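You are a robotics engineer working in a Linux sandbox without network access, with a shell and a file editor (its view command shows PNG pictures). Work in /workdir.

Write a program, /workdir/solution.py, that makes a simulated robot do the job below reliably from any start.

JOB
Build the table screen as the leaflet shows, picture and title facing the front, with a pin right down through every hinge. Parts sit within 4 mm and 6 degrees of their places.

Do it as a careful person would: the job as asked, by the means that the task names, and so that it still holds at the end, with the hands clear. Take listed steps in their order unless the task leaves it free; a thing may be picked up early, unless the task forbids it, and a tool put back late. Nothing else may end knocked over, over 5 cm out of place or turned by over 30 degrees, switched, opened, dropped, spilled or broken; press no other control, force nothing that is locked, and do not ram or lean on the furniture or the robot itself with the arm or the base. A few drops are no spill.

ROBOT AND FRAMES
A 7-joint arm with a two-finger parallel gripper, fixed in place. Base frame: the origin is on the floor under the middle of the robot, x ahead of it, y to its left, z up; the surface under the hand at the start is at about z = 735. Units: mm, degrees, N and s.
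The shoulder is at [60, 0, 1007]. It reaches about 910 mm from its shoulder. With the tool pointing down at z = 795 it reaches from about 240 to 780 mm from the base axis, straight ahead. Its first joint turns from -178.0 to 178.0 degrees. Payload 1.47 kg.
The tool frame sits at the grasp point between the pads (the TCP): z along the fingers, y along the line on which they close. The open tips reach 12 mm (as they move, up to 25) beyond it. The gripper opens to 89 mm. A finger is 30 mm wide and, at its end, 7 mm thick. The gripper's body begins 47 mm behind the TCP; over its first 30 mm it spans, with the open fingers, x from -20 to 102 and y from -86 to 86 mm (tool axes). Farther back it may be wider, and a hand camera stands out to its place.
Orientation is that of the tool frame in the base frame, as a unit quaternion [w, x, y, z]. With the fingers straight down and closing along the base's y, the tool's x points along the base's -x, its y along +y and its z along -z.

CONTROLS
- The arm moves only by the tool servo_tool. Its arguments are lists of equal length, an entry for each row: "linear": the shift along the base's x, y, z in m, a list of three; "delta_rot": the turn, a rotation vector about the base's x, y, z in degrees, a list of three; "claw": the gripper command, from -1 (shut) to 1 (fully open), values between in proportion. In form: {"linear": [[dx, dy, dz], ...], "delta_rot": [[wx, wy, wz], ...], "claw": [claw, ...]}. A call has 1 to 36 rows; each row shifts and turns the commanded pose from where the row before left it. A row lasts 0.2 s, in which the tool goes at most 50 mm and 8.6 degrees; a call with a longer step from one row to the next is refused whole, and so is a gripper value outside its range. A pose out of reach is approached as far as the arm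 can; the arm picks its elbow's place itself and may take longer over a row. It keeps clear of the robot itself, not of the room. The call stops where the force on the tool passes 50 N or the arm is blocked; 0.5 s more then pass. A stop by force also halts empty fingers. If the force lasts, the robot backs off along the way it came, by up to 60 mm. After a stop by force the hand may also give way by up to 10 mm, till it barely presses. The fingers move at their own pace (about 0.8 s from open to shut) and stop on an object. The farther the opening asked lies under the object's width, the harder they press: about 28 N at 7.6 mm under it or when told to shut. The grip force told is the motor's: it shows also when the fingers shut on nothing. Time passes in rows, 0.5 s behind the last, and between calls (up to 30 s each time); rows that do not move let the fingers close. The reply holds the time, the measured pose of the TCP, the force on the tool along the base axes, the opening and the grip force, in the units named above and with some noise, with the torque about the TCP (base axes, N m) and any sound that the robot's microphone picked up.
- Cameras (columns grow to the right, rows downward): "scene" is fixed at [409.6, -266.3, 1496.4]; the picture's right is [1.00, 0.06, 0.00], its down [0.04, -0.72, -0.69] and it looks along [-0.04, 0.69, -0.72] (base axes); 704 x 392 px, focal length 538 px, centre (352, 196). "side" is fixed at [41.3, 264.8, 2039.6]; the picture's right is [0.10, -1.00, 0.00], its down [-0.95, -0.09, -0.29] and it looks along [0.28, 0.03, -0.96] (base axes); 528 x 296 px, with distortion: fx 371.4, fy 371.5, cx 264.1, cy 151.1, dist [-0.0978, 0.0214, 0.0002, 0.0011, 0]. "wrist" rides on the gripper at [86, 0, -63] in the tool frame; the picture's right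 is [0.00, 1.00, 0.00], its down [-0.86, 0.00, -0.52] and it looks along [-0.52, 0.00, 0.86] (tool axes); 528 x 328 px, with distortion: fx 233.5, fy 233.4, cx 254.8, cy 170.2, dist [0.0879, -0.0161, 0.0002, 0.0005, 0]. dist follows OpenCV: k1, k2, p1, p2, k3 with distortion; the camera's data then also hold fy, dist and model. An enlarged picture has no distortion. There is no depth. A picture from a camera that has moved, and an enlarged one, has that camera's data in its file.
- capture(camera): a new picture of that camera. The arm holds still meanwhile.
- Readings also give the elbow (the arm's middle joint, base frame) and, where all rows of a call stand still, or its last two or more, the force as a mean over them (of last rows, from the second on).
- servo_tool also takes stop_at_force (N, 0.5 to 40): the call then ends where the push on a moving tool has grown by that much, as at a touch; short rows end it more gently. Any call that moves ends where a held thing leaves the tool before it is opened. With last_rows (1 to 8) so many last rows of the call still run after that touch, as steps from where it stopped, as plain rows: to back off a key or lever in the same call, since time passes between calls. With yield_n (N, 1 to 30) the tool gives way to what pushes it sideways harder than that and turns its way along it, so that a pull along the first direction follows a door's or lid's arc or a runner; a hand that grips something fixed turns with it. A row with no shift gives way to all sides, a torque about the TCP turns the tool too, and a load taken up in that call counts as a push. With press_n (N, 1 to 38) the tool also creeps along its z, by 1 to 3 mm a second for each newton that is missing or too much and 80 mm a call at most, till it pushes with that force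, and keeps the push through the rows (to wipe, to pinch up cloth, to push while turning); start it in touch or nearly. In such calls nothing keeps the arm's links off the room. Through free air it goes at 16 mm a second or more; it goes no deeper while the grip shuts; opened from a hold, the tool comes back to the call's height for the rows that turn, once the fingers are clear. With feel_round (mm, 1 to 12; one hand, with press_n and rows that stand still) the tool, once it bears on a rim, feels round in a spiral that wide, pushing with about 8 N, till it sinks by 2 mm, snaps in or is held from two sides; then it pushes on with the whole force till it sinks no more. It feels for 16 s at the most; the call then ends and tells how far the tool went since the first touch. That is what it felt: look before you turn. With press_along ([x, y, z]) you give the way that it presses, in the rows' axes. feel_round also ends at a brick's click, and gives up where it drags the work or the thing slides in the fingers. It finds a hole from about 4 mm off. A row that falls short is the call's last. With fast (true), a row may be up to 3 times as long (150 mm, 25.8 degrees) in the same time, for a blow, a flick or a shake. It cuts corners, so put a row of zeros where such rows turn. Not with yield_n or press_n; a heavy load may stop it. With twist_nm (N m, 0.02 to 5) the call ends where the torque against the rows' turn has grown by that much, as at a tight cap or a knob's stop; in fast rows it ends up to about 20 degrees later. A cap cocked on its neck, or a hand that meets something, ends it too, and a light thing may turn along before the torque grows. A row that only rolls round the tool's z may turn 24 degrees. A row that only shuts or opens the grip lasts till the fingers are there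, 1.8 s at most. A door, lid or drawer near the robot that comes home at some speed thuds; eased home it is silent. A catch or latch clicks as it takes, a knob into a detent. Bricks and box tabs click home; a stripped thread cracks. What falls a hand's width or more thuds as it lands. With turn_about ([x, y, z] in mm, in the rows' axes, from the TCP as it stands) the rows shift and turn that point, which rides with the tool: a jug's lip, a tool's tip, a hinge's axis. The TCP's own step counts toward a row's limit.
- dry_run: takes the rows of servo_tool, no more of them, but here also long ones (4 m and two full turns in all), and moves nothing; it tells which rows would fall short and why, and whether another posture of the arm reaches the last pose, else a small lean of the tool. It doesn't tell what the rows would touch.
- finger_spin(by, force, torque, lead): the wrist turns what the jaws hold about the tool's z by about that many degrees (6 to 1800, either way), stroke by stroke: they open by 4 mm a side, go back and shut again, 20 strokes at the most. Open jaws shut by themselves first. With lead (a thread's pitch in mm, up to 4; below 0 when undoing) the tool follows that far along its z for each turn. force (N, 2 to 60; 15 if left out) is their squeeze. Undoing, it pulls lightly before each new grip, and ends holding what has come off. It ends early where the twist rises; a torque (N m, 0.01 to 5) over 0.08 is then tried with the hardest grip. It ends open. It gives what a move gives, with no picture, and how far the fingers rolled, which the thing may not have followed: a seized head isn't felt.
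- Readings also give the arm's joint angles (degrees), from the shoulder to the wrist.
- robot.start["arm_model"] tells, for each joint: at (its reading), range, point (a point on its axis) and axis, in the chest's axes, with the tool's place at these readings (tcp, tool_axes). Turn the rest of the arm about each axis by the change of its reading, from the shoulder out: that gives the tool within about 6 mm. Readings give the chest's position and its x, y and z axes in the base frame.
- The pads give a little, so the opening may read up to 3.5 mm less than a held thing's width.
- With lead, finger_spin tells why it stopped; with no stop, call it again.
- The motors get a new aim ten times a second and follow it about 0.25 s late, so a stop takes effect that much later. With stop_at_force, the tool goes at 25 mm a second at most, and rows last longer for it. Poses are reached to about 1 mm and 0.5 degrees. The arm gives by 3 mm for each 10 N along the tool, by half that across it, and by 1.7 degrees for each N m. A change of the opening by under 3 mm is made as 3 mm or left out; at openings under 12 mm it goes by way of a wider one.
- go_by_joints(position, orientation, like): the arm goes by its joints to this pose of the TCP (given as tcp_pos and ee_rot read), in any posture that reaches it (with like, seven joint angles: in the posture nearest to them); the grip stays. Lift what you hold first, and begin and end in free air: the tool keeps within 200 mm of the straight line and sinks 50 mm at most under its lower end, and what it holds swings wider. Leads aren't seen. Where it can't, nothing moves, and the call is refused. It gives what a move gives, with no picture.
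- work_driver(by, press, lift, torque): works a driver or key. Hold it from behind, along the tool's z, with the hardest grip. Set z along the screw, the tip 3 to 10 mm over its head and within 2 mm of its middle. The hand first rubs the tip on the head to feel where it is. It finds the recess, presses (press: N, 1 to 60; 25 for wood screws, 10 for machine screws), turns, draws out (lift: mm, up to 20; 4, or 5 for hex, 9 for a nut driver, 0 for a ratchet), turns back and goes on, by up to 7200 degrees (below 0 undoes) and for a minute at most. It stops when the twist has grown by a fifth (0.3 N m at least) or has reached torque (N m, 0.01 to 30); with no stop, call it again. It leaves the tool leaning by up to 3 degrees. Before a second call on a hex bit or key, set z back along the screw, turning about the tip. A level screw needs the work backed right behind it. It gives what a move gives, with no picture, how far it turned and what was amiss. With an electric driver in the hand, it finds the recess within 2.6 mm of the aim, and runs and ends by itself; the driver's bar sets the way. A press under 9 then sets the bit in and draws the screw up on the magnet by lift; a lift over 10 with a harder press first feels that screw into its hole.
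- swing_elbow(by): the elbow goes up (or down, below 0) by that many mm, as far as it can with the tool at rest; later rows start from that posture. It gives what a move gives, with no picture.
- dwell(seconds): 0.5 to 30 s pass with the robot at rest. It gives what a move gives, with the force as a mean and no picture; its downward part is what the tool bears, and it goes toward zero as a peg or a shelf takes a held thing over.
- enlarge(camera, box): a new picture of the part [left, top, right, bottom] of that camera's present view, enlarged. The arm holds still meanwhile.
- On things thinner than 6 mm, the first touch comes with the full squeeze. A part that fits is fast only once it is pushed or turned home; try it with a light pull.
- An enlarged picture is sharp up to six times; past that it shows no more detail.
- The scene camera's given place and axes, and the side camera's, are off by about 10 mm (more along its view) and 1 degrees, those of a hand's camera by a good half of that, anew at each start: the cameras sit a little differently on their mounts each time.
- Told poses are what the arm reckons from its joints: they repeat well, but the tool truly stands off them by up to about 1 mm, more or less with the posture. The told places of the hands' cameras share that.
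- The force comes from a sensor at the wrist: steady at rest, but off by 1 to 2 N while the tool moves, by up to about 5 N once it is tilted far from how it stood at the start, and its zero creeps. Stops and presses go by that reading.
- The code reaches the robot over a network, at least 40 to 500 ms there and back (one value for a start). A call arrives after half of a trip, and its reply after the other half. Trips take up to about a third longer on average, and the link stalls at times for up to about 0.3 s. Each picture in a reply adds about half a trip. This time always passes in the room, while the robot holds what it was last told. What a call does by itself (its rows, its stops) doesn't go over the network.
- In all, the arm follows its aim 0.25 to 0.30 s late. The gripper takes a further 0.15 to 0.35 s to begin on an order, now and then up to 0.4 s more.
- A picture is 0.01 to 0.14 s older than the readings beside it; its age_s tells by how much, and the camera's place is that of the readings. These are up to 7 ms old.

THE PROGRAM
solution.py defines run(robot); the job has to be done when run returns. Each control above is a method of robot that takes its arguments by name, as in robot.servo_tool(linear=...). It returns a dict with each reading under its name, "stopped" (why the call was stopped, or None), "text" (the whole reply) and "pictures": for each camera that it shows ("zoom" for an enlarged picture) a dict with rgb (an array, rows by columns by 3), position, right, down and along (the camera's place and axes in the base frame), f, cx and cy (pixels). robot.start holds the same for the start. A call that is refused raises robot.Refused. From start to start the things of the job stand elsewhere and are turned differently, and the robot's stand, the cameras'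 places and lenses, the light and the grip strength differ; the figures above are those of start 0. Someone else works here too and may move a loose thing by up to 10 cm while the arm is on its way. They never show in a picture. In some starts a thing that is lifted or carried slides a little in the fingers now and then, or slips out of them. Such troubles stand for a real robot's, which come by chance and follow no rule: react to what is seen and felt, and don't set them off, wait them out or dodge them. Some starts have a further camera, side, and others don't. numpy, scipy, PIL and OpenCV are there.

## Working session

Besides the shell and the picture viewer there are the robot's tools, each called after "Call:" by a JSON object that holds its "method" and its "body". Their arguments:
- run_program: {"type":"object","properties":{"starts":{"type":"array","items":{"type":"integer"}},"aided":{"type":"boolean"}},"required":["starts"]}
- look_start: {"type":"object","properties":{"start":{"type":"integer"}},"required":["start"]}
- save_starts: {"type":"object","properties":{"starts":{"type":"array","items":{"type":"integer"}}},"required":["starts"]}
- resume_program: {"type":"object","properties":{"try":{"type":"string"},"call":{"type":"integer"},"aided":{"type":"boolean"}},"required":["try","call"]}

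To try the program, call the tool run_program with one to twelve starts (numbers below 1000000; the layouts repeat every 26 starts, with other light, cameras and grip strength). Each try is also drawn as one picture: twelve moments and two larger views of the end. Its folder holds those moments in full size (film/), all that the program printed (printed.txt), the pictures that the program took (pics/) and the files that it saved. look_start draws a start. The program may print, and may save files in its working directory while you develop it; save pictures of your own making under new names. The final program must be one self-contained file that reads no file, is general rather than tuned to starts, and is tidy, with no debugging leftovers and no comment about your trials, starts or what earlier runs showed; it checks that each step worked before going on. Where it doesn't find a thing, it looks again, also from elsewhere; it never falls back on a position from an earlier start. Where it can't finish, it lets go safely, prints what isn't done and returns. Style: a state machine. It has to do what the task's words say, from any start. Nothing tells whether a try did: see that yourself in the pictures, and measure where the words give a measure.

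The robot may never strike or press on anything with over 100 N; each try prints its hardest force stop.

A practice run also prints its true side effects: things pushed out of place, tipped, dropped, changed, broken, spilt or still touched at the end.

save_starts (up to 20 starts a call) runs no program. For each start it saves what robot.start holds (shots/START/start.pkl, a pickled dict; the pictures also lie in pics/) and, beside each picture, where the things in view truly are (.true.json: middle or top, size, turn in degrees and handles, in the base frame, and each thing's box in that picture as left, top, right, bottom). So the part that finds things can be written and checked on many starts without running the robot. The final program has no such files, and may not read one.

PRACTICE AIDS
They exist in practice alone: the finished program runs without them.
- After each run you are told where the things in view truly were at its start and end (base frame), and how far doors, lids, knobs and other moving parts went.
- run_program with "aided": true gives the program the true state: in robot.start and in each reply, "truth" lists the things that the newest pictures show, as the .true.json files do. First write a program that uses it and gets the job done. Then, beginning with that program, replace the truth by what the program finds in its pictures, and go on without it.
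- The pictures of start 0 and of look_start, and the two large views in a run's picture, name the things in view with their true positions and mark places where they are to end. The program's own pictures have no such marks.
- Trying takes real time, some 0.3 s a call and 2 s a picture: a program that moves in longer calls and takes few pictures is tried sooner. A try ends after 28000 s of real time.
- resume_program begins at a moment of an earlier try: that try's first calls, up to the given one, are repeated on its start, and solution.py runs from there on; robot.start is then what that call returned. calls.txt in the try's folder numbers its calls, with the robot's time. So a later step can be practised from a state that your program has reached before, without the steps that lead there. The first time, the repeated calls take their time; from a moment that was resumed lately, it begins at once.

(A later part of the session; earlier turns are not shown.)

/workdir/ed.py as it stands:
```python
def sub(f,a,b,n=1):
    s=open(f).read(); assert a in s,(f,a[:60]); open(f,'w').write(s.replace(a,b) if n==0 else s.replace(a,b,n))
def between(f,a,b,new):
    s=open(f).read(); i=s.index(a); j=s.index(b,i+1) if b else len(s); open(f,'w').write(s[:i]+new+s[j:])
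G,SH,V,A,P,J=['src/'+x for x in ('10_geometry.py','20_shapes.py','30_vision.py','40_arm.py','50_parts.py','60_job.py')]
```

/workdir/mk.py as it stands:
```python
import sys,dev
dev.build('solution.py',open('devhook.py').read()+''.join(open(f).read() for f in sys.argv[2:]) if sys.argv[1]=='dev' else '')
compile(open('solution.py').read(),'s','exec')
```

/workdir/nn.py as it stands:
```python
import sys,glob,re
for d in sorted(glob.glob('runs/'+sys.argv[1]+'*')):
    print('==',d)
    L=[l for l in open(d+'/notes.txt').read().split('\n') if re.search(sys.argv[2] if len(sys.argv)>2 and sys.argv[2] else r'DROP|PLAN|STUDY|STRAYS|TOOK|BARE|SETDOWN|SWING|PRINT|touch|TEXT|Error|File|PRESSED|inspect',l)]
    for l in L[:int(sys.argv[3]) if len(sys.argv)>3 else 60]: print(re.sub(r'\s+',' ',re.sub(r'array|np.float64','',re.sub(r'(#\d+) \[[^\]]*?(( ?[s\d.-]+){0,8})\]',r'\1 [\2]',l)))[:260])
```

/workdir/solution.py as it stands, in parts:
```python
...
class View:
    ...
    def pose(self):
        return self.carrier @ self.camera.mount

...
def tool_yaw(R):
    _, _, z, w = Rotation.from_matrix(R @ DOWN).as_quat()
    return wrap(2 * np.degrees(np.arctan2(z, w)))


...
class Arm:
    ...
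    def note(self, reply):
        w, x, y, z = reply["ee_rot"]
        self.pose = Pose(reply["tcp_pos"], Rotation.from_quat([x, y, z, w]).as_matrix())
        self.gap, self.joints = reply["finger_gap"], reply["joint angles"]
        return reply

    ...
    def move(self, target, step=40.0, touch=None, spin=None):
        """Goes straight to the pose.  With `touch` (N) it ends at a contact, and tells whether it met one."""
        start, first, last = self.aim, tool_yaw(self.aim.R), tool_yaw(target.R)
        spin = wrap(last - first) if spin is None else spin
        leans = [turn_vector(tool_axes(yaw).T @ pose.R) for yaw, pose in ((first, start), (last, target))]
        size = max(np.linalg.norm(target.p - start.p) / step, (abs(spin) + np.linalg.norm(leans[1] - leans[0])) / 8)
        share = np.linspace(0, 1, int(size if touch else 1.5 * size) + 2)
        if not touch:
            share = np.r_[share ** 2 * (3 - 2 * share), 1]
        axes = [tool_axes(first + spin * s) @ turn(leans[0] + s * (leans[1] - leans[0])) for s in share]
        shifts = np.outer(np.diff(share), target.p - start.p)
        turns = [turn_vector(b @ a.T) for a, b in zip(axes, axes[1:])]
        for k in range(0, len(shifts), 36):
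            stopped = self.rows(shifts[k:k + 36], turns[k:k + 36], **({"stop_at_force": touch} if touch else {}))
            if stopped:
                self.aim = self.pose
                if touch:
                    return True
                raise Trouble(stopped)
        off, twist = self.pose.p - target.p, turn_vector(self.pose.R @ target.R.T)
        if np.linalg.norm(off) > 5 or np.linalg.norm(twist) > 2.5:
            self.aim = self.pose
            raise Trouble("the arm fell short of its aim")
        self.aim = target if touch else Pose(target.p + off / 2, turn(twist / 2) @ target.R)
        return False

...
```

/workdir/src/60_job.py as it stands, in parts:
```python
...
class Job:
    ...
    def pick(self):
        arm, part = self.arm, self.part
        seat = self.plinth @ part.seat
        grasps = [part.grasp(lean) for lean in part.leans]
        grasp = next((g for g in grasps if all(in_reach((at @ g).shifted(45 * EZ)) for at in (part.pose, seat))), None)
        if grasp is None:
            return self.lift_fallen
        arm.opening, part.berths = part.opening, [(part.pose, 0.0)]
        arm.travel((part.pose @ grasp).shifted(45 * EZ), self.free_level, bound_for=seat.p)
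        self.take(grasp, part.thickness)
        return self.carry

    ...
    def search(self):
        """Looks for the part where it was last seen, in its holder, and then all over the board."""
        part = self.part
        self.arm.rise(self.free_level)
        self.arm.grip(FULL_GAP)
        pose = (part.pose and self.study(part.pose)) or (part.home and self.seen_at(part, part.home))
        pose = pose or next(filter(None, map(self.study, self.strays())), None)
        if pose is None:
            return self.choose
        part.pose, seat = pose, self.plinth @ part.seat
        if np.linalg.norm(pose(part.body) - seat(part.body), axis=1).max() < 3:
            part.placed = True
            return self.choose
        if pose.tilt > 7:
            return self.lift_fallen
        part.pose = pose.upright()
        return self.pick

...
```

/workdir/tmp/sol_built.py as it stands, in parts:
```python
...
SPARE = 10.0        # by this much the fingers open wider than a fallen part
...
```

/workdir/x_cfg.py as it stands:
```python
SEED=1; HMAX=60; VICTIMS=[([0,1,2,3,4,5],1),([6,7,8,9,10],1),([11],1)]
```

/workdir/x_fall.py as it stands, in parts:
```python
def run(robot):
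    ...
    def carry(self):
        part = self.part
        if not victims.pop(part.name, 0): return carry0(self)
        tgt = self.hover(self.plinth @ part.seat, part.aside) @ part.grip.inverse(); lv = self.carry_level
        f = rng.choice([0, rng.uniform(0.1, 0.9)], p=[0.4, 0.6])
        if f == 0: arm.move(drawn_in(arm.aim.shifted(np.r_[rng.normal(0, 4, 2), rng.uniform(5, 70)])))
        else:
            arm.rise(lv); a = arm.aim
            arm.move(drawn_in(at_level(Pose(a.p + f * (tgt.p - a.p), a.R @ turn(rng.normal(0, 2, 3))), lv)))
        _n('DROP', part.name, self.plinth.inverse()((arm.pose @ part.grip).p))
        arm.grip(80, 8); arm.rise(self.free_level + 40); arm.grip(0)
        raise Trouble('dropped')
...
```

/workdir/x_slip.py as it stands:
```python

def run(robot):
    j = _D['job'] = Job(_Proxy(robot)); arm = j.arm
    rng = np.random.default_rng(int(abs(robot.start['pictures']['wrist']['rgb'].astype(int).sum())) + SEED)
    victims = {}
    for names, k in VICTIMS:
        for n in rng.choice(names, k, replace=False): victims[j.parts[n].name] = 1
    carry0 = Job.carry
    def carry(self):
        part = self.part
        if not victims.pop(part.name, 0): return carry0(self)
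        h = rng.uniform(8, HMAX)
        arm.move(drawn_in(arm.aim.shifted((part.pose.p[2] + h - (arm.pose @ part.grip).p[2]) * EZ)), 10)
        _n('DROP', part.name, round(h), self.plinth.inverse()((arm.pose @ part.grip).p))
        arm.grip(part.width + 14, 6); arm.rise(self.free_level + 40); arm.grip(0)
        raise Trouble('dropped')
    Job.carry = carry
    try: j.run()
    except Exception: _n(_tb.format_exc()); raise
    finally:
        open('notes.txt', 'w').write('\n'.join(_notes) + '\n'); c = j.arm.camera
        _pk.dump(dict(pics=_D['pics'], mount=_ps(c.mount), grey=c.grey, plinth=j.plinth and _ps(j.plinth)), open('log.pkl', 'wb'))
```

```bash
cd /workdir && cat > e12.py <<'EOF'
from ed import *
sub(A,'''        self.gap, self.joints = reply["finger_gap"], reply["joint angles"]
''','''        self.gap, self.joints, self.force = reply["finger_gap"], reply["joint angles"], np.array(reply["contact_force"])
''')
sub(A,'''        start, first, last = self.aim, tool_yaw(self.aim.R), tool_yaw(target.R)
''','''        start, force, first, last = self.aim, self.force, tool_yaw(self.aim.R), tool_yaw(target.R)
''')
sub(A,'''        off, twist = self.pose.p - target.p,''','''        if touch and np.linalg.norm(self.force - force) > touch:    # a contact in the last rows stops nothing
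            self.aim = target
            return True
        off, twist = self.pose.p - target.p,''')
EOF
python3 e12.py; echo 'SEED=2; HMAX=70; VICTIMS=[([0,1,2,3,4,5],1),([6,7,8,9,10],1),([11],1)]' > x_cfg.py; python3 mk.py dev x_slip.py x_cfg.py; grep -n "def sight_plinth" -A12 solution.py | head -5
```

```text
969:    def sight_plinth(self, guess):
970-        """Looks at the plinth from above.  Gives its pose, or None where it isn't there."""
971-        view = self.view_from(guess.p, guess.yaw + 30, -10, 380, 190, HIGH)
972-        rise, tilt = (0.01, 0.001) if self.calibrated else (15, 1)
973-        _, pose = max((settle(PLINTH, [view], guess.turned(flip), (20, 20, rise, 0, 0, 5)) for flip in (0, 180)),
```

Call:
{"method": "run_program", "body": {"starts": [80,82,83,84], "aided": true}}

```text
start 80: the program ran to its end; ended at 959 s after 390 calls; force stops 0; side effects: none; picture: runs/029_start80/film.png
truly, at the start (base frame, mm): purple screen leaf middle [563.0, 130.0, 803.0], turned -45.0 degrees; blue screen leaf middle [210.0, 603.0, 803.0], turned -45.0 degrees; teal screen leaf middle [680.0, 133.0, 803.0], turned -45.0 degrees; green screen leaf middle [334.0, 607.0, 803.0], turned -45.0 degrees; orange screen leaf middle [206.0, 486.0, 803.0], turned -45.0 degrees; red screen leaf middle [677.0, 263.0, 803.0], turned -45.0 degrees; hinge pin middle [268.0, 392.0, 797.0], turned -45.0 degrees; hinge pin middle [295.0, 366.0, 797.0], turned -45.0 degrees; hinge pin middle [322.0, 339.0, 797.0], turned -45.0 degrees; hinge pin middle [349.0, 312.0, 797.0], turned -45.0 degrees; hinge pin middle [375.0, 285.0, 797.0], turned -45.0 degrees; title plate middle [461.0, 211.0, 759.0], turned -45.0 degrees; screen board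 middle [450.0, 377.0, 782.0], turned -45.0 degrees; slate plinth middle [489.0, 416.0, 762.0], turned -45.0 degrees
truly, at the end (base frame, mm): purple screen leaf middle [410.0, 510.0, 821.0], turned -69.0 degrees; blue screen leaf middle [444.0, 478.0, 821.0], turned -21.0 degrees; teal screen leaf middle [480.0, 442.0, 821.0], turned -69.0 degrees; green screen leaf middle [516.0, 407.0, 821.0], turned -20.0 degrees; orange screen leaf middle [552.0, 371.0, 821.0], turned -70.0 degrees; red screen leaf middle [584.0, 336.0, 821.0], turned -20.0 degrees; hinge pin middle [418.0, 488.0, 845.0], turned -45.0 degrees; hinge pin middle [562.0, 344.0, 845.0], turned -45.0 degrees; hinge pin middle [470.0, 468.0, 845.0], turned -45.0 degrees; hinge pin middle [542.0, 398.0, 845.0], turned -46.0 degrees; hinge pin middle [490.0, 416.0, 845.0], turned -45.0 degrees; title plate middle [466.0, 392.0, 777.0], turned -45.0 degrees; slate plinth middle [489.0, 416.0, 762.0], turned -45.0 degrees; screen board middle [450.0, 377.0, 782.0], turned -45.0 degrees; screen leaflet middle [645.0, 620.0, 868.0], turned -52.0 degrees; yellow duster middle [891.0, 335.0, 751.0], its own corners [[929.0, 336.0, 736.0], [923.0, 408.0, 744.0], [906.0, 375.0, 762.0], [895.0, 215.0, 736.0]], 30% lying open
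carry: dropped
carry: dropped
carry: dropped
The screen is built.

start 82: the program ran to its end; ended at 989 s after 429 calls; force stops 0; side effects: none; picture: runs/029_start82/film.png
truly, at the start (base frame, mm): purple screen leaf middle [599.0, 94.0, 803.0], turned -45.0 degrees; blue screen leaf middle [245.0, 568.0, 803.0], turned -45.0 degrees; teal screen leaf middle [716.0, 98.0, 803.0], turned -45.0 degrees; green screen leaf middle [369.0, 571.0, 803.0], turned -45.0 degrees; orange screen leaf middle [242.0, 451.0, 803.0], turned -45.0 degrees; red screen leaf middle [712.0, 228.0, 803.0], turned -45.0 degrees; hinge pin middle [303.0, 357.0, 797.0], turned -45.0 degrees; hinge pin middle [330.0, 330.0, 797.0], turned -45.0 degrees; hinge pin middle [357.0, 303.0, 797.0], turned -45.0 degrees; hinge pin middle [384.0, 276.0, 797.0], turned -45.0 degrees; hinge pin middle [411.0, 250.0, 797.0], turned -45.0 degrees; title plate middle [496.0, 175.0, 759.0], turned -45.0 degrees; screen board middle [486.0, 342.0, 782.0], turned -45.0 degrees; slate plinth middle [525.0, 380.0, 762.0], turned -45.0 degrees
truly, at the end (base frame, mm): purple screen leaf middle [445.0, 475.0, 821.0], turned -69.0 degrees; blue screen leaf middle [480.0, 443.0, 821.0], turned -19.0 degrees; teal screen leaf middle [516.0, 407.0, 821.0], turned -70.0 degrees; green screen leaf middle [552.0, 371.0, 821.0], turned -20.0 degrees; orange screen leaf middle [587.0, 335.0, 821.0], turned -70.0 degrees; red screen leaf middle [619.0, 301.0, 821.0], turned -20.0 degrees; hinge pin middle [454.0, 452.0, 845.0], turned -45.0 degrees; hinge pin middle [526.0, 380.0, 845.0], turned -44.0 degrees; hinge pin middle [578.0, 361.0, 845.0], turned -45.0 degrees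; hinge pin middle [506.0, 433.0, 845.0], turned -55.0 degrees; hinge pin middle [598.0, 309.0, 845.0], turned -44.0 degrees; title plate middle [502.0, 357.0, 777.0], turned -45.0 degrees; slate plinth middle [525.0, 380.0, 762.0], turned -45.0 degrees; screen board middle [486.0, 342.0, 782.0], turned -45.0 degrees; screen leaflet middle [688.0, 557.0, 868.0], turned -40.0 degrees
carry: dropped
pick: the fingers met something over the purple leaf
pick: the fingers met something over the purple leaf
carry: dropped
carry: dropped
The screen is built.

start 83: the program ran to its end; ended at 983 s after 392 calls; force stops 0; side effects: none; picture: runs/029_start83/film.png
truly, at the start (base frame, mm): purple screen leaf middle [599.0, 165.0, 803.0], turned -45.0 degrees; blue screen leaf middle [245.0, 639.0, 803.0], turned -45.0 degrees; teal screen leaf middle [716.0, 168.0, 803.0], turned -45.0 degrees; green screen leaf middle [369.0, 642.0, 803.0], turned -45.0 degrees; orange screen leaf middle [242.0, 522.0, 803.0], turned -45.0 degrees; red screen leaf middle [712.0, 299.0, 803.0], turned -45.0 degrees; hinge pin middle [303.0, 428.0, 797.0], turned -45.0 degrees; hinge pin middle [330.0, 401.0, 797.0], turned -45.0 degrees; hinge pin middle [357.0, 374.0, 797.0], turned -45.0 degrees; hinge pin middle [384.0, 347.0, 797.0], turned -45.0 degrees; hinge pin middle [411.0, 320.0, 797.0], turned -45.0 degrees; title plate middle [496.0, 246.0, 759.0], turned -45.0 degrees; screen board middle [486.0, 412.0, 782.0], turned -45.0 degrees
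truly, at the end (base frame, mm): purple screen leaf middle [445.0, 545.0, 821.0], turned -70.0 degrees; blue screen leaf middle [480.0, 514.0, 821.0], turned -19.0 degrees; teal screen leaf middle [515.0, 478.0, 821.0], turned -70.0 degrees; green screen leaf middle [552.0, 442.0, 821.0], turned -20.0 degrees; orange screen leaf middle [587.0, 406.0, 821.0], turned -70.0 degrees; red screen leaf middle [619.0, 371.0, 821.0], turned -20.0 degrees; hinge pin middle [506.0, 505.0, 845.0], turned -43.0 degrees; hinge pin middle [525.0, 452.0, 845.0], turned -45.0 degrees; hinge pin middle [597.0, 379.0, 845.0], turned -45.0 degrees; hinge pin middle [454.0, 523.0, 845.0], turned -43.0 degrees; hinge pin middle [577.0, 432.0, 845.0], turned -45.0 degrees; title plate middle [501.0, 428.0, 777.0], turned -45.0 degrees; slate plinth middle [525.0, 451.0, 762.0], turned -45.0 degrees; screen board middle [486.0, 412.0, 782.0], turned -45.0 degrees; screen leaflet middle [673.0, 640.0, 868.0], turned -42.0 degrees
carry: dropped
carry: dropped
carry: dropped
The screen is built.

start 84: the program ran to its end; ended at 881 s after 385 calls; force stops 0; side effects: none; picture: runs/029_start84/film.png
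truly, at the start (base frame, mm): purple screen leaf middle [563.0, 59.0, 803.0], turned -45.0 degrees; blue screen leaf middle [210.0, 532.0, 803.0], turned -45.0 degrees; teal screen leaf middle [680.0, 62.0, 803.0], turned -45.0 degrees; green screen leaf middle [334.0, 536.0, 803.0], turned -45.0 degrees; orange screen leaf middle [206.0, 416.0, 803.0], turned -45.0 degrees; red screen leaf middle [677.0, 193.0, 803.0], turned -45.0 degrees; hinge pin middle [268.0, 322.0, 797.0], turned -45.0 degrees; hinge pin middle [295.0, 295.0, 797.0], turned -45.0 degrees; hinge pin middle [322.0, 268.0, 797.0], turned -45.0 degrees; hinge pin middle [349.0, 241.0, 797.0], turned -45.0 degrees; hinge pin middle [375.0, 214.0, 797.0], turned -45.0 degrees; title plate middle [461.0, 140.0, 759.0], turned -45.0 degrees; screen board middle [450.0, 306.0, 782.0], turned -45.0 degrees; slate plinth middle [489.0, 345.0, 762.0], turned -45.0 degrees
truly, at the end (base frame, mm): purple screen leaf middle [410.0, 439.0, 821.0], turned -70.0 degrees; blue screen leaf middle [444.0, 407.0, 821.0], turned -19.0 degrees; teal screen leaf middle [480.0, 372.0, 821.0], turned -70.0 degrees; green screen leaf middle [516.0, 336.0, 821.0], turned -19.0 degrees; orange screen leaf middle [552.0, 300.0, 821.0], turned -70.0 degrees; red screen leaf middle [584.0, 265.0, 821.0], turned -20.0 degrees; hinge pin middle [418.0, 417.0, 845.0], turned -44.0 degrees; hinge pin middle [562.0, 274.0, 845.0], turned -45.0 degrees; hinge pin middle [489.0, 345.0, 845.0], turned -44.0 degrees; hinge pin middle [542.0, 327.0, 845.0], turned -45.0 degrees; hinge pin middle [470.0, 398.0, 845.0], turned -44.0 degrees; title plate middle [466.0, 321.0, 777.0], turned -45.0 degrees; slate plinth middle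 [489.0, 345.0, 762.0], turned -45.0 degrees; screen board middle [450.0, 306.0, 782.0], turned -45.0 degrees; screen leaflet middle [636.0, 548.0, 868.0], turned -39.0 degrees; yellow duster middle [891.0, 264.0, 751.0], its own corners [[929.0, 265.0, 736.0], [923.0, 337.0, 744.0], [906.0, 304.0, 762.0], [895.0, 144.0, 736.0]], 30% lying open
carry: dropped
carry: dropped
carry: dropped
The screen is built.
```

```bash
cd /workdir && cp src/*.py src_v2/ && grep -A22 "DROP purple" runs/029_start82/notes.txt | sed 's/  */ /g;s/array//g' | cut -c1-260; echo; grep -h "DROP\|STUDY" runs/029_start8[034]/notes.txt | sed 's/  */ /g;s/array//g;s/\[s[^]]*\]//' | cut -c1-200
```

```text
 97.0 DROP purple leaf 59 [ 249.4 -150.4 30. ]
 102.5 PRINT carry: dropped
 109.5 UNTWIST [6.5, -11.7, 3.5, 113.2, 0.8, 78.4, 54.6]
 112.9 SIGHT #16 [s1.01 s0.68 0.93] [-0. 0.1 0. 0. -0. 0.1]
 118.2 seen purple leaf #17 [0.11 0.07 0.12] None None 
 136.7 STUDY purple leaf #20 [s1.08 s0.93 s0.93 0.80 s0.74 0.61 s0.80 0.54 s0.77 0.58] [ 249.6 -150.7 32.1] (([ 249.5, -156.4, 31.7]), 6.5, ([-0. , -0.1, 1. ]), ([-0. , 1. , 0.1])) TRUE [ 0.3 -0.4 0.5] tilt 6
 149.0 PRINT pick: the fingers met something over the purple leaf
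 158.2 UNTWIST [8.5, -11.7, 1.7, 113.2, 0.5, 78.3, 55.2]
 161.5 SIGHT #21 [s0.99 s0.68 0.91] [ 0. 0.1 -0. 0. 0. -0. ]
 180.6 STUDY purple leaf #24 [s1.08 s0.92 s0.93 0.79 s0.76 0.62 s0.80 0.55 s0.78 0.59] [ 249.6 -149.3 32.1] (([ 249.3, -156.5, 31.6]), 6.5, ([-0. , -0.1, 1. ]), ([-0. , 1. , 0.1])) TRUE [ 0.5 -0.2 0.6] tilt 6
 193.1 PRINT pick: the fingers met something over the purple leaf
 202.2 UNTWIST [10.0, -11.6, 0.5, 113.3, 0.0, 78.3, 57.7]
 205.5 SIGHT #25 [s0.99 s0.66 0.93] [-0.2 0.3 0. -0. -0. -0. ]
 224.7 STUDY purple leaf #28 [s1.09 s0.93 s0.93 0.76 s0.78 0.60 s0.79 0.54 s0.79 0.58] [ 249.4 -149.5 32. ] (([ 249.5, -156.5, 31.8]), 6.4, ([-0. , -0.1, 1. ]), ([-0. , 1. , 0.1])) TRUE [ 0.4 -0.3 0.5] tilt 6
 255.4 measure #29 [0.86 0.86 0.86 0.86 0.26 0.28 0.26 0.29 0.12 0.23 1.00] slid [ 0. -0. -1. -0.1 0.1 0.1] seat [ 0.2 0. -0. ] TRUE [0.5 0.4 1.3] tilt 1
 273.0 seen purple leaf #30 [0.81 0.80 0.31] 0.3 [ 0.2 0.3 0.1 -0. -0.1 0.5] TRUE [-0.2 0. 0.1] tilt 0
 277.3 examine blue leaf #31 [c1.07,0.25 s0.68 0.90 s0.46 0.47] [-328. -68. -30.] [-330.2 -64.7 -29.9 -0. -0. -0. ] TRUE [0. 0.1 0.2] tilt 0
 299.8 measure #32 [0.82 0.82 0.82 0.80 0.82 0.23 0.23 0.23 0.17 0.18 0.98] slid [-0.3 0.3 -3.6 0.1 0.2 0.1] seat [ 0.1 0.2 -0. ] TRUE [ 0.3 -0.2 1.2] tilt 0
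 316.3 seen blue leaf #33 [0.88 0.41 0.21] 0.9 [ 0.5 -0.1 0.5 0. 0.2 0.2] TRUE [ 0.2 0.2 -0.3] tilt 0
 322.3 examine teal leaf #34 [c1.16,0.32,0.11 s1.19 0.96 s0.80 0.63] [336. -68. -30.] [334.9 -65.9 -30. 0.2 0.1 -0.3] TRUE [0.2 0.3 0.2] tilt 0
 347.1 measure #35 [0.85 0.85 0.86 0.86 0.28 0.29 0.29 0.23 0.12 0.18 0.98] slid [ 0. 0.2 -0.8 0.1 0.1 0.1] seat [ 0.1 0.2 -0. ] TRUE [0.5 0.5 1.8] tilt 0
 364.2 seen teal leaf #36 [0.85 0.90 0.37] 0.5 [ 0.5 -0.1 0.3 -0.1 -0.1 0.1] TRUE [ 0.3 0.6 -0. ] tilt 0
 368.7 examine green leaf #37 [c1.28,0.52,0.17,0.11 s1.19 0.96 s0.83 0.54] [-244. 28. -30.] [-245. 25.3 -29.9 0.1 -0. -0.1] TRUE [ 0.7 -0.1 0.1] tilt 0

 105.2 DROP purple leaf 64 [ 250.2 -149.9 34.6]
 147.9 STUDY purple leaf #20  [ 250.3 -150.7 32.1] (([ 249.5, -150.3, 31.8]), 0.1, ([-0., -0., 1.]), ([-0., 1., 0.])) TRUE [0.1 0.4 0.6] tilt 0
 585.3 DROP pin 3 55 [ 12.1 -173.2 107.4]
 851.8 DROP title plate 25 [ 124.5 -164.8 -6.1]
 894.7 STUDY title plate #80  [ 124.5 -164.8 -18. ] None 
 353.2 DROP red leaf 26 [245.5 24.3 -3.3]
 393.2 STUDY red leaf #35  [245.7 24.3 32.2] (([245. , 24.8, 31.3]), 0.3, ([0., 0., 1.]), ([-0., 1., -0.])) TRUE [-0. -0.3 0.5] tilt 0
 646.4 DROP pin 4 44 [ 12.3 -173.6 95.8]
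 875.1 DROP title plate 68 [ 124.9 -165.1 37.5]
 918.2 STUDY title plate #80  [ 124.8 -165.1 -18. ] None 
 279.4 DROP orange leaf 27 [-250.3 -150.7 -3.1]
 318.5 STUDY orange leaf #32  [-249.9 -150.5 32.2] (([-249.7, -149.5, 32.2]), 0.2, ([-0., 0., 1.]), ([ 0., 1., -0.])) TRUE [-0.2 -0.1 0.1] tilt 0
 599.7 DROP pin 4 48 [ -25.9 -173. 99.5]
 782.1 DROP title plate 42 [ 124.8 -164.7 12.7]
 821.7 STUDY title plate #78  [ 125. -164.7 -18. ] None 
```

```bash
cd /workdir && cat > e13.py <<'EOF'
from ed import *
sub(J,"        arm.opening, part.berths = part.opening, [(part.pose, 0.0)]\n","        arm.opening = part.opening + SPARE * part.lost      # one that fell back may lean in its holder\n        part.berths = [(part.pose, 0.0)]\n")
sub(J,"if pose.tilt > 7:","if pose.tilt > 9:")
EOF
python3 e13.py; sed -i 's/p=\[0.4, 0.6\]/p=PF/; s/rng.uniform(0.1, 0.9)/rng.uniform(*FR)/' x_fall.py; echo 'SEED=5; STOP=1; PF=[0.3,0.7]; FR=(0.12,0.4); VICTIMS=[([0],1)]' > x_cfg.py; python3 mk.py dev x_fall.py x_cfg.py
```

```text
(no output)
```

Call:
{"method": "run_program", "body": {"starts": [85,86,87,88,89,90], "aided": true}}

```text
start 85: the program ran to its end; ended at 387 s after 169 calls; force stops 0; side effects: none; picture: runs/030_start85/film.png
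truly, at the start (base frame, mm): purple screen leaf middle [563.0, 130.0, 803.0], turned -45.0 degrees; blue screen leaf middle [210.0, 603.0, 803.0], turned -45.0 degrees; teal screen leaf middle [680.0, 133.0, 803.0], turned -45.0 degrees; green screen leaf middle [334.0, 607.0, 803.0], turned -45.0 degrees; orange screen leaf middle [206.0, 486.0, 803.0], turned -45.0 degrees; red screen leaf middle [677.0, 263.0, 803.0], turned -45.0 degrees; hinge pin middle [268.0, 392.0, 797.0], turned -45.0 degrees; hinge pin middle [295.0, 366.0, 797.0], turned -45.0 degrees; hinge pin middle [322.0, 339.0, 797.0], turned -45.0 degrees; hinge pin middle [349.0, 312.0, 797.0], turned -45.0 degrees; hinge pin middle [375.0, 285.0, 797.0], turned -45.0 degrees; title plate middle [461.0, 211.0, 759.0], turned -45.0 degrees; screen board middle [450.0, 377.0, 782.0], turned -45.0 degrees; slate plinth middle [489.0, 416.0, 762.0], turned -45.0 degrees; screen leaflet middle [639.0, 591.0, 868.0], turned -41.0 degrees
truly, at the end (base frame, mm): purple screen leaf middle [410.0, 510.0, 821.0], turned -70.0 degrees; blue screen leaf middle [210.0, 603.0, 803.0], turned -45.0 degrees; teal screen leaf middle [680.0, 133.0, 803.0], turned -45.0 degrees; green screen leaf middle [334.0, 607.0, 803.0], turned -45.0 degrees; orange screen leaf middle [206.0, 486.0, 803.0], turned -45.0 degrees; red screen leaf middle [677.0, 263.0, 803.0], turned -45.0 degrees; hinge pin middle [268.0, 392.0, 797.0], turned -45.0 degrees; hinge pin middle [295.0, 366.0, 797.0], turned -45.0 degrees; hinge pin middle [322.0, 339.0, 797.0], turned -45.0 degrees; hinge pin middle [349.0, 312.0, 797.0], turned -45.0 degrees; hinge pin middle [375.0, 285.0, 797.0], turned -45.0 degrees; title plate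 middle [461.0, 211.0, 759.0], turned -45.0 degrees; slate plinth middle [489.0, 416.0, 762.0], turned -45.0 degrees; screen board middle [450.0, 377.0, 782.0], turned -45.0 degrees; screen leaflet middle [639.0, 591.0, 868.0], turned -41.0 degrees
carry: dropped
set_down: no place for the purple leaf is in reach
Not done: blue leaf, teal leaf, green leaf, orange leaf, red leaf, pin 1, pin 2, pin 3, pin 4, pin 5, title plate

start 86: the program ran to its end; ended at 255 s after 108 calls; force stops 0; side effects: none; picture: runs/030_start86/film.png
truly, at the start (base frame, mm): purple screen leaf middle [599.0, 94.0, 803.0], turned -45.0 degrees; blue screen leaf middle [245.0, 568.0, 803.0], turned -45.0 degrees; teal screen leaf middle [716.0, 98.0, 803.0], turned -45.0 degrees; green screen leaf middle [369.0, 571.0, 803.0], turned -45.0 degrees; orange screen leaf middle [242.0, 451.0, 803.0], turned -45.0 degrees; red screen leaf middle [712.0, 228.0, 803.0], turned -45.0 degrees; hinge pin middle [303.0, 357.0, 797.0], turned -45.0 degrees; hinge pin middle [330.0, 330.0, 797.0], turned -45.0 degrees; hinge pin middle [357.0, 303.0, 797.0], turned -45.0 degrees; hinge pin middle [384.0, 276.0, 797.0], turned -45.0 degrees; hinge pin middle [411.0, 250.0, 797.0], turned -45.0 degrees; title plate middle [496.0, 175.0, 759.0], turned -45.0 degrees
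truly, at the end (base frame, mm): purple screen leaf middle [445.0, 474.0, 821.0], turned -70.0 degrees; blue screen leaf middle [245.0, 568.0, 803.0], turned -45.0 degrees; teal screen leaf middle [716.0, 98.0, 803.0], turned -45.0 degrees; green screen leaf middle [369.0, 571.0, 803.0], turned -45.0 degrees; orange screen leaf middle [242.0, 451.0, 803.0], turned -45.0 degrees; red screen leaf middle [712.0, 228.0, 803.0], turned -45.0 degrees; hinge pin middle [303.0, 357.0, 797.0], turned -45.0 degrees; hinge pin middle [330.0, 330.0, 797.0], turned -45.0 degrees; hinge pin middle [357.0, 303.0, 797.0], turned -45.0 degrees; hinge pin middle [384.0, 276.0, 797.0], turned -45.0 degrees; hinge pin middle [411.0, 250.0, 797.0], turned -45.0 degrees; title plate middle [496.0, 175.0, 759.0], turned -45.0 degrees; slate plinth middle [525.0, 380.0, 762.0], turned -45.0 degrees; screen board middle [486.0, 342.0, 782.0], turned -45.0 degrees; screen leaflet middle [693.0, 558.0, 868.0], turned -50.0 degrees
carry: dropped
Not done: blue leaf, teal leaf, green leaf, orange leaf, red leaf, pin 1, pin 2, pin 3, pin 4, pin 5, title plate

start 87: the program ran to its end; ended at 435 s after 168 calls; force stops 0; side effects: none; picture: runs/030_start87/film.png
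truly, at the start (base frame, mm): purple screen leaf middle [599.0, 94.0, 803.0], turned -45.0 degrees; blue screen leaf middle [245.0, 568.0, 803.0], turned -45.0 degrees; teal screen leaf middle [716.0, 98.0, 803.0], turned -45.0 degrees; green screen leaf middle [369.0, 571.0, 803.0], turned -45.0 degrees; orange screen leaf middle [242.0, 451.0, 803.0], turned -45.0 degrees; red screen leaf middle [712.0, 228.0, 803.0], turned -45.0 degrees; hinge pin middle [303.0, 357.0, 797.0], turned -45.0 degrees; hinge pin middle [330.0, 330.0, 797.0], turned -45.0 degrees; hinge pin middle [357.0, 303.0, 797.0], turned -45.0 degrees; hinge pin middle [384.0, 276.0, 797.0], turned -45.0 degrees; hinge pin middle [411.0, 250.0, 797.0], turned -45.0 degrees; title plate middle [496.0, 175.0, 759.0], turned -45.0 degrees
truly, at the end (base frame, mm): purple screen leaf middle [445.0, 474.0, 821.0], turned -70.0 degrees; blue screen leaf middle [245.0, 568.0, 803.0], turned -45.0 degrees; teal screen leaf middle [716.0, 98.0, 803.0], turned -45.0 degrees; green screen leaf middle [369.0, 571.0, 803.0], turned -45.0 degrees; orange screen leaf middle [242.0, 451.0, 803.0], turned -45.0 degrees; red screen leaf middle [712.0, 228.0, 803.0], turned -45.0 degrees; hinge pin middle [303.0, 357.0, 797.0], turned -45.0 degrees; hinge pin middle [330.0, 330.0, 797.0], turned -45.0 degrees; hinge pin middle [357.0, 303.0, 797.0], turned -45.0 degrees; hinge pin middle [384.0, 276.0, 797.0], turned -45.0 degrees; hinge pin middle [411.0, 250.0, 797.0], turned -45.0 degrees; title plate middle [496.0, 175.0, 759.0], turned -45.0 degrees; slate plinth middle [525.0, 380.0, 762.0], turned -45.0 degrees; screen board middle [486.0, 342.0, 782.0], turned -45.0 degrees; screen leaflet middle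 [609.0, 628.0, 868.0], turned -40.0 degrees
carry: dropped
Not done: blue leaf, teal leaf, green leaf, orange leaf, red leaf, pin 1, pin 2, pin 3, pin 4, pin 5, title plate

start 88: the program ran to its end; ended at 487 s after 212 calls; force stops 0; side effects: none; picture: runs/030_start88/film.png
truly, at the start (base frame, mm): purple screen leaf middle [528.0, 94.0, 803.0], turned -45.0 degrees; blue screen leaf middle [175.0, 568.0, 803.0], turned -45.0 degrees; teal screen leaf middle [645.0, 98.0, 803.0], turned -45.0 degrees; green screen leaf middle [298.0, 571.0, 803.0], turned -45.0 degrees; orange screen leaf middle [171.0, 451.0, 803.0], turned -45.0 degrees; red screen leaf middle [642.0, 228.0, 803.0], turned -45.0 degrees; hinge pin middle [233.0, 357.0, 797.0], turned -45.0 degrees; hinge pin middle [260.0, 330.0, 797.0], turned -45.0 degrees; hinge pin middle [286.0, 303.0, 797.0], turned -45.0 degrees; hinge pin middle [313.0, 276.0, 797.0], turned -45.0 degrees; hinge pin middle [340.0, 250.0, 797.0], turned -45.0 degrees; title plate middle [426.0, 175.0, 759.0], turned -45.0 degrees; screen board middle [415.0, 342.0, 782.0], turned -45.0 degrees; slate plinth middle [454.0, 380.0, 762.0], turned -45.0 degrees
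truly, at the end (base frame, mm): purple screen leaf middle [374.0, 474.0, 821.0], turned -70.0 degrees; blue screen leaf middle [175.0, 568.0, 803.0], turned -45.0 degrees; teal screen leaf middle [645.0, 98.0, 803.0], turned -45.0 degrees; green screen leaf middle [298.0, 571.0, 803.0], turned -45.0 degrees; orange screen leaf middle [171.0, 451.0, 803.0], turned -45.0 degrees; red screen leaf middle [642.0, 228.0, 803.0], turned -45.0 degrees; hinge pin middle [233.0, 357.0, 797.0], turned -45.0 degrees; hinge pin middle [260.0, 330.0, 797.0], turned -45.0 degrees; hinge pin middle [286.0, 303.0, 797.0], turned -45.0 degrees; hinge pin middle [313.0, 276.0, 797.0], turned -45.0 degrees; hinge pin middle [340.0, 250.0, 797.0], turned -45.0 degrees; title plate middle [426.0, 175.0, 759.0], turned -45.0 degrees; slate plinth middle [454.0, 380.0, 762.0], turned -45.0 degrees; screen board middle [415.0, 342.0, 782.0], turned -45.0 degrees; screen leaflet middle [648.0, 546.0, 868.0], turned -37.0 degrees
carry: dropped
Not done: blue leaf, teal leaf, green leaf, orange leaf, red leaf, pin 1, pin 2, pin 3, pin 4, pin 5, title plate

start 89: the program ran to its end; ended at 356 s after 156 calls; force stops 0; side effects: sc purple on the floor; picture: runs/030_start89/film.png
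truly, at the start (base frame, mm): purple screen leaf middle [599.0, 165.0, 803.0], turned -45.0 degrees; blue screen leaf middle [245.0, 639.0, 803.0], turned -45.0 degrees; teal screen leaf middle [716.0, 168.0, 803.0], turned -45.0 degrees; green screen leaf middle [369.0, 642.0, 803.0], turned -45.0 degrees; orange screen leaf middle [242.0, 522.0, 803.0], turned -45.0 degrees; red screen leaf middle [712.0, 299.0, 803.0], turned -45.0 degrees; hinge pin middle [303.0, 428.0, 797.0], turned -45.0 degrees; hinge pin middle [330.0, 401.0, 797.0], turned -45.0 degrees; hinge pin middle [357.0, 374.0, 797.0], turned -45.0 degrees; hinge pin middle [384.0, 347.0, 797.0], turned -45.0 degrees; hinge pin middle [411.0, 320.0, 797.0], turned -45.0 degrees; title plate middle [496.0, 246.0, 759.0], turned -45.0 degrees
truly, at the end (base frame, mm): purple screen leaf middle [-38.0, -493.0, 3.0], turned 47.0 degrees; blue screen leaf middle [245.0, 639.0, 803.0], turned -45.0 degrees; teal screen leaf middle [715.0, 168.0, 803.0], turned -45.0 degrees; green screen leaf middle [369.0, 642.0, 803.0], turned -45.0 degrees; orange screen leaf middle [242.0, 522.0, 803.0], turned -45.0 degrees; red screen leaf middle [712.0, 299.0, 803.0], turned -45.0 degrees; hinge pin middle [303.0, 428.0, 797.0], turned -45.0 degrees; hinge pin middle [330.0, 401.0, 797.0], turned -45.0 degrees; hinge pin middle [357.0, 374.0, 797.0], turned -45.0 degrees; hinge pin middle [384.0, 347.0, 797.0], turned -45.0 degrees; hinge pin middle [411.0, 320.0, 797.0], turned -45.0 degrees; title plate middle [496.0, 246.0, 759.0], turned -45.0 degrees
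carry: dropped
set_down: no place for the purple leaf is in reach
The plinth is nowhere to be seen.
Not done: purple leaf, blue leaf, teal leaf, green leaf, orange leaf, red leaf, pin 1, pin 2, pin 3, pin 4, pin 5, title plate

start 90: the program ran to its end; ended at 501 s after 192 calls; force stops 0; side effects: none; picture: runs/030_start90/film.png
truly, at the start (base frame, mm): purple screen leaf middle [563.0, 130.0, 803.0], turned -45.0 degrees; blue screen leaf middle [210.0, 603.0, 803.0], turned -45.0 degrees; teal screen leaf middle [680.0, 133.0, 803.0], turned -45.0 degrees; green screen leaf middle [334.0, 607.0, 803.0], turned -45.0 degrees; orange screen leaf middle [206.0, 486.0, 803.0], turned -45.0 degrees; red screen leaf middle [677.0, 263.0, 803.0], turned -45.0 degrees; hinge pin middle [268.0, 392.0, 797.0], turned -45.0 degrees; hinge pin middle [295.0, 366.0, 797.0], turned -45.0 degrees; hinge pin middle [322.0, 339.0, 797.0], turned -45.0 degrees; hinge pin middle [349.0, 312.0, 797.0], turned -45.0 degrees; hinge pin middle [375.0, 285.0, 797.0], turned -45.0 degrees; title plate middle [461.0, 211.0, 759.0], turned -45.0 degrees; screen board middle [450.0, 377.0, 782.0], turned -45.0 degrees; slate plinth middle [489.0, 416.0, 762.0], turned -45.0 degrees
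truly, at the end (base frame, mm): purple screen leaf middle [410.0, 510.0, 821.0], turned -70.0 degrees; blue screen leaf middle [210.0, 603.0, 803.0], turned -45.0 degrees; teal screen leaf middle [680.0, 133.0, 803.0], turned -45.0 degrees; green screen leaf middle [334.0, 607.0, 803.0], turned -45.0 degrees; orange screen leaf middle [206.0, 486.0, 803.0], turned -45.0 degrees; red screen leaf middle [677.0, 263.0, 803.0], turned -45.0 degrees; hinge pin middle [268.0, 392.0, 797.0], turned -45.0 degrees; hinge pin middle [295.0, 366.0, 797.0], turned -45.0 degrees; hinge pin middle [322.0, 339.0, 797.0], turned -45.0 degrees; hinge pin middle [349.0, 312.0, 797.0], turned -45.0 degrees; hinge pin middle [375.0, 285.0, 797.0], turned -45.0 degrees; title plate middle [461.0, 211.0, 759.0], turned -45.0 degrees; slate plinth middle [489.0, 416.0, 762.0], turned -45.0 degrees; screen board middle [450.0, 377.0, 782.0], turned -45.0 degrees; screen leaflet middle [637.0, 626.0, 868.0], turned -39.0 degrees
carry: dropped
Not done: blue leaf, teal leaf, green leaf, orange leaf, red leaf, pin 1, pin 2, pin 3, pin 4, pin 5, title plate
```

```bash
cd /workdir && sed 's/  */ /g;s/array//g' runs/030_start89/notes.txt | awk 'NR>5' | cut -c1-240; echo; for s in 85 87 88 90; do python3 nn.py 030_start$s 'DROP|PLAN|TOOK|BARE|SETDOWN|PRINT|touch|TEXT|SIGHT' 30 | cut -c1-170; done
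```

```text
 85.7 DROP purple leaf [153.2 -97.3 130.8]
 88.8 TEXT ['heard: thud'] [40.1, 15.1, -10.8, 91.8, -1.3, 69.7, 75.0]
 90.8 PRINT carry: dropped
 96.8 UNTWIST [23.8, -11.7, 4.9, 113.2, 1.0, 78.4, 73.8]
 99.6 SIGHT #16 [s1.14 s0.66 0.90] [ 0.1 0.2 -0. 0. 0. 0. ]
 104.4 seen purple leaf #17 [0.09 0.08 0.14] None None 
 115.7 STUDY purple leaf #19 [s0.01] [ 250.5 -150.7 32.1] None 
 120.5 seen purple leaf #20 [0.06 0.07 0.11] None None 
 166.8 STRAYS #28 [c0.28,0.28,0.23,0.22,0.22,0.19,0.16,0.16 c0.99,0.55,0.42,0.35,0.27,0.27,0.25,0.17 c0.72,0.47,0.46,0.43,0.26,0.24,0.18,0.18] [(260, -64, -26), (268, -92, 10), (224, -64, -26), (300, -92, 10)]
 197.2 STUDY purple leaf #31 [s1.14 s1.23 s1.23 0.78 s1.02 0.69 s0.78 0.62 s0.78 0.64] [260. -64. -26.] (([259.1, -64.2, -26. ]), 89.9, ([ 1., -0., 0.]), ([ 0., -0., -1.])) TRUE [-0.3 1.2 -0.6] tilt 90
 208.2 examine blue leaf #32 [c1.13,0.13 s1.13 0.92 s0.75 0.49] [-328. -64. -30.] [-329.5 -65.4 -29.9 -0.1 0.1 0.1] TRUE [-1.5 0.4 -0.2] tilt 0
 214.6 examine teal leaf #33 [c1.18,0.23 s1.10 0.94 s0.82 0.38] [336. -68. -30.] [335.2 -65.2 -29.8 0.1 0. -0.1] TRUE [-0.1 0.5 -0.2] tilt 0
 220.5 examine green leaf #34 [c1.16,0.28 s0.86 0.94 s0.50 0.45] [-244. 24. -30.] [-244.6 24.6 -29.8 -0.2 -0. 0.1] TRUE [-0.8 0.1 -0.2] tilt 0
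 223.6 examine orange leaf #35 [c0.75,0.31,0.29,0.28,0.16 s1.05 0.96 s0.68 0.46] [-252. -152. -30.] [-249.4 -150.1 -29.9 0. -0. -0.1] TRUE [-0.9 0.3 -0.2] tilt 0
 228.9 examine red leaf #36 [c0.96,0.16,0.15,0.11 s1.08 0.94 s0.80 0.70] [244. 28. -30.] [244.8 24.8 -30. 0.1 0.2 -0.3] TRUE [-0.8 0.3 -0.1] tilt 0
 233.0 examine pin 1 #37 [c0.79,0.71,0.71,0.67,0.67 s0.85 0.63] [-140. -172. 52.] [-140.2 -173. 52. 0. 0. 0. ] TRUE [-0.4 -0.1 -0. ] tilt 0
 234.6 examine pin 2 #38 [c0.71,0.71,0.67,0.67,0.45 s0.86 0.76] [ -64. -172. 52.] [ -64.1 -173. 52. -0. 0. -0. ] TRUE [-0.1 -0.1 -0. ] tilt 0
 236.2 examine pin 3 #39 [c0.71,0.67,0.67,0.45,0.34 s0.87 0.82] [ 12. -172. 52.] [ 11.9 -173. 52. -0. 0. -0. ] TRUE [ 0.2 -0.1 -0. ] tilt 0
 238.2 examine pin 4 #40 [c0.67,0.67,0.45,0.34,0.29 s0.87 0.73] [-104. -172. 52.] [-102.1 -173. 52. -0. 0. -0. ] TRUE [-0.3 -0.1 -0. ] tilt 0
 239.8 examine pin 5 #41 [c0.67,0.45,0.34,0.29,0.28 s0.86 0.76] [ -28. -172. 52.] [ -26. -172.9 52. -0. 0. 0. ] TRUE [-0.1 -0.1 -0. ] tilt 0
 249.1 examine title plate #42 [c0.97,0.72,0.69,0.69,0.53 s1.17 0.98 s0.92 0.97] [ 124. -164. -30.] [ 125. -164.8 -30. 0.4 0. 0.1] TRUE [-0.4 -0.4 -0.4] tilt 0
 249.1 PLAN 45.8 q [ -0. -23.7 99. ] tilt 30 -> 30 [264.6 -75.4 -24. ] lying short 0.0 cost 34
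 258.7 SWING tilt 30 roll -107 [30.2, 30.7, -4.7, 65.8, -27.5, 76.8, -103.6]
 276.8 TOOK gap 46.4 [30.8, 44.0, -7.9, 87.5, -33.8, 45.3, -85.5]
 281.9 PRINT set_down: no place for the purple leaf is in reach
 284.6 UNTWIST [23.6, -11.6, -5.5, 113.1, -1.2, 78.4, -88.7]
 290.4 SIGHT #43 [s0.46 s0.45 0.09] None
 298.7 SIGHT #44 [c0.89,0.49 c0.80,0.55 c0.83,0.44 s0.30 s0.33 0.11] None
 300.1 SIGHT #45 [s0.31 s0.16 0.06] None
 301.4 SIGHT #46 [s0.11 s0.32 0.06] None
 303.2 SIGHT #47 [s0.29 s0.16 0.02] None
 313.7 SIGHT #50 [c0.36,0.25 c0.45,0.29 s0.23 s0.20 0.09] None
 320.9 UNTWIST [99.4, -11.6, 3.0, 113.2, 0.3, 78.3, -77.5]
 331.3 UNTWIST [-40.0, -11.6, -3.2, 113.1, -0.6, 78.4, -48.0]
 335.1 PRINT The plinth is nowhere to be seen.
 335.1 plinth #53 [c0.41,0.34 c0.39,0.30 c0.35,0.33] [524.9 450.9 777. ]
 351.1 TEXT ['heard: thud, thud'] [-69.9, 35.9, -26.9, 112.4, 45.2, 45.4, -128.1]
 356.0 PRINT Not done: purple leaf, blue leaf, teal leaf, green leaf, orange leaf, red leaf, pin 1, pin 2, pin 3, pin 4, pin 5, title plate

== runs/030_start85
 81.6 DROP purple leaf [ 246.5 -151.4 0.5]
 88.2 PRINT carry: dropped
 97.6 SIGHT #16 [s1.11 s0.82 0.71] [ 0.3 0.1 0. 0. -0. -0. ]
 255.8 PLAN 45.8 q [ -0. -23.5 81.2] tilt 40 -> 50 [ 250.4 -150.7 -29.9] short 0.0 cost 45
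 280.4 TOOK gap 46.2 [-27.9, 64.8, 39.9, 61.8, -2.5, 83.7, 61.8]
 285.7 PRINT set_down: no place for the purple leaf is in reach
 293.1 SIGHT #44 [s0.93 s0.67 0.63] [ 0.5 -0.3 0. -0. -0. 0.1]
 304.3 BARE #45 [0.48 0.77 0.76 0.75] slid [-0.3 2.1 -4.3 1.9 0.2 -0.2] TRUE [-0.3 1.3 5. ] tilt 0
 320.2 SETDOWN purple leaf [ 250.4 -150.7 -29.9] 0
 386.7 PRINT Not done: blue leaf, teal leaf, green leaf, orange leaf, red leaf, pin 1, pin 2, pin 3, pin 4, pin 5, title plate
== runs/030_start87
 98.1 DROP purple leaf [ 252.7 -146.5 38. ]
 105.0 PRINT carry: dropped
 115.6 SIGHT #16 [s1.10 s0.77 0.86] [-0.1 0.1 0. 0. -0. 0. ]
 301.9 PLAN 45.8 q [ 0. 20.7 79.6] tilt 50 -> 55 [ 250.6 -150.6 -29.9] short 0.0 cost 60
 331.5 TOOK gap 46.4 [51.3, 29.7, -60.7, 143.1, 113.1, 61.0, -143.8]
 350.2 BARE #44 [0.93 0.93 0.70 0.56] slid [-1. 0.4 -0.2 0.4 0.8 0.1] TRUE [0.7 0.5 1. ] tilt 1
 369.1 SETDOWN purple leaf [ 250.6 -150.6 -29.9] 0
 434.4 PRINT Not done: blue leaf, teal leaf, green leaf, orange leaf, red leaf, pin 1, pin 2, pin 3, pin 4, pin 5, title plate
== runs/030_start88
 79.5 DROP purple leaf [ 245.1 -152.9 42. ]
 85.7 PRINT carry: dropped
 95.1 SIGHT #16 [s1.05 s0.79 0.87] [ 0.7 0.3 -0. 0. -0. -0.1]
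 247.5 PLAN 54.8 q [ 4.5 -22.1 19.9] tilt 45 -> 45 [ 170. -129.9 -24. ] lying short 0.0 cost 69
 272.4 TOOK gap 55.7 [-7.9, 27.2, 31.1, 124.0, -87.0, 52.7, 132.8]
 301.1 SETDOWN purple leaf [ 170. -129.9 -24. ] 90
 315.7 PLAN 54.8 q [ 4.5 -23.1 43.1] tilt 30 -> 60 [ 250.1 -150.8 -29.9] short 0.0 cost 69
 341.8 TOOK gap 55.7 [7.8, 40.6, 10.5, 88.2, 1.2, 80.5, 18.0]
 357.8 BARE #46 [0.86 0.54 0.53 0.56] slid [-0.6 0.5 0.3 -0.2 0.5 -0.5] TRUE [0.4 0.3 0.4] tilt 1
 374.4 SETDOWN purple leaf [ 250.1 -150.8 -29.9] 0
 487.3 PRINT Not done: blue leaf, teal leaf, green leaf, orange leaf, red leaf, pin 1, pin 2, pin 3, pin 4, pin 5, title plate
== runs/030_start90
 98.3 DROP purple leaf [ 161.6 -107.8 130.1]
 101.8 TEXT ['heard: thud'] [6.4, 7.2, 20.5, 101.7, -2.7, 70.6, 70.5]
 104.1 PRINT carry: dropped
 113.9 SIGHT #16 [s1.04 s0.73 0.82] [ 0.1 -0. -0. -0. 0. 0.1]
 284.6 PLAN 54.8 q [ 4.5 -19.9 32.9] tilt 10 -> 10 [ 170.1 -130. -24. ] lying short 0.0 cost 30
 312.4 TOOK gap 55.1 [35.2, 33.4, -11.9, 103.7, -3.9, 39.6, 60.7]
 342.8 SETDOWN purple leaf [ 170.1 -130. -24. ] 90
 361.3 PLAN 54.8 q [ 4.5 -23.1 43.1] tilt 30 -> 60 [ 250.1 -150.6 -29.9] short 0.0 cost 69
 366.9 PLAN 54.8 q [ 4.5 -23.2 24.1] tilt 35 -> 55 [ 250.1 -150.6 -29.9] short 4.4 cost 74
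 366.9 PLAN 54.8 q [ 4.5 -23.1 22.1] tilt 30 -> 60 [ 250.1 -150.6 -29.9] short 5.2 cost 76
 390.9 TOOK gap 55.1 [9.6, 45.8, 12.8, 79.7, 0.3, 83.8, 21.7]
 409.9 BARE #46 [0.81 0.80 0.66 0.54] slid [ 0.2 1.2 0.4 -0.5 0.3 -0.3] TRUE [ 0.9 -0.8 0.3] tilt 0
 428.2 SETDOWN purple leaf [ 250.1 -150.6 -29.9] 0
 500.2 PRINT Not done: blue leaf, teal leaf, green leaf, orange leaf, red leaf, pin 1, pin 2, pin 3, pin 4, pin 5, title plate
```

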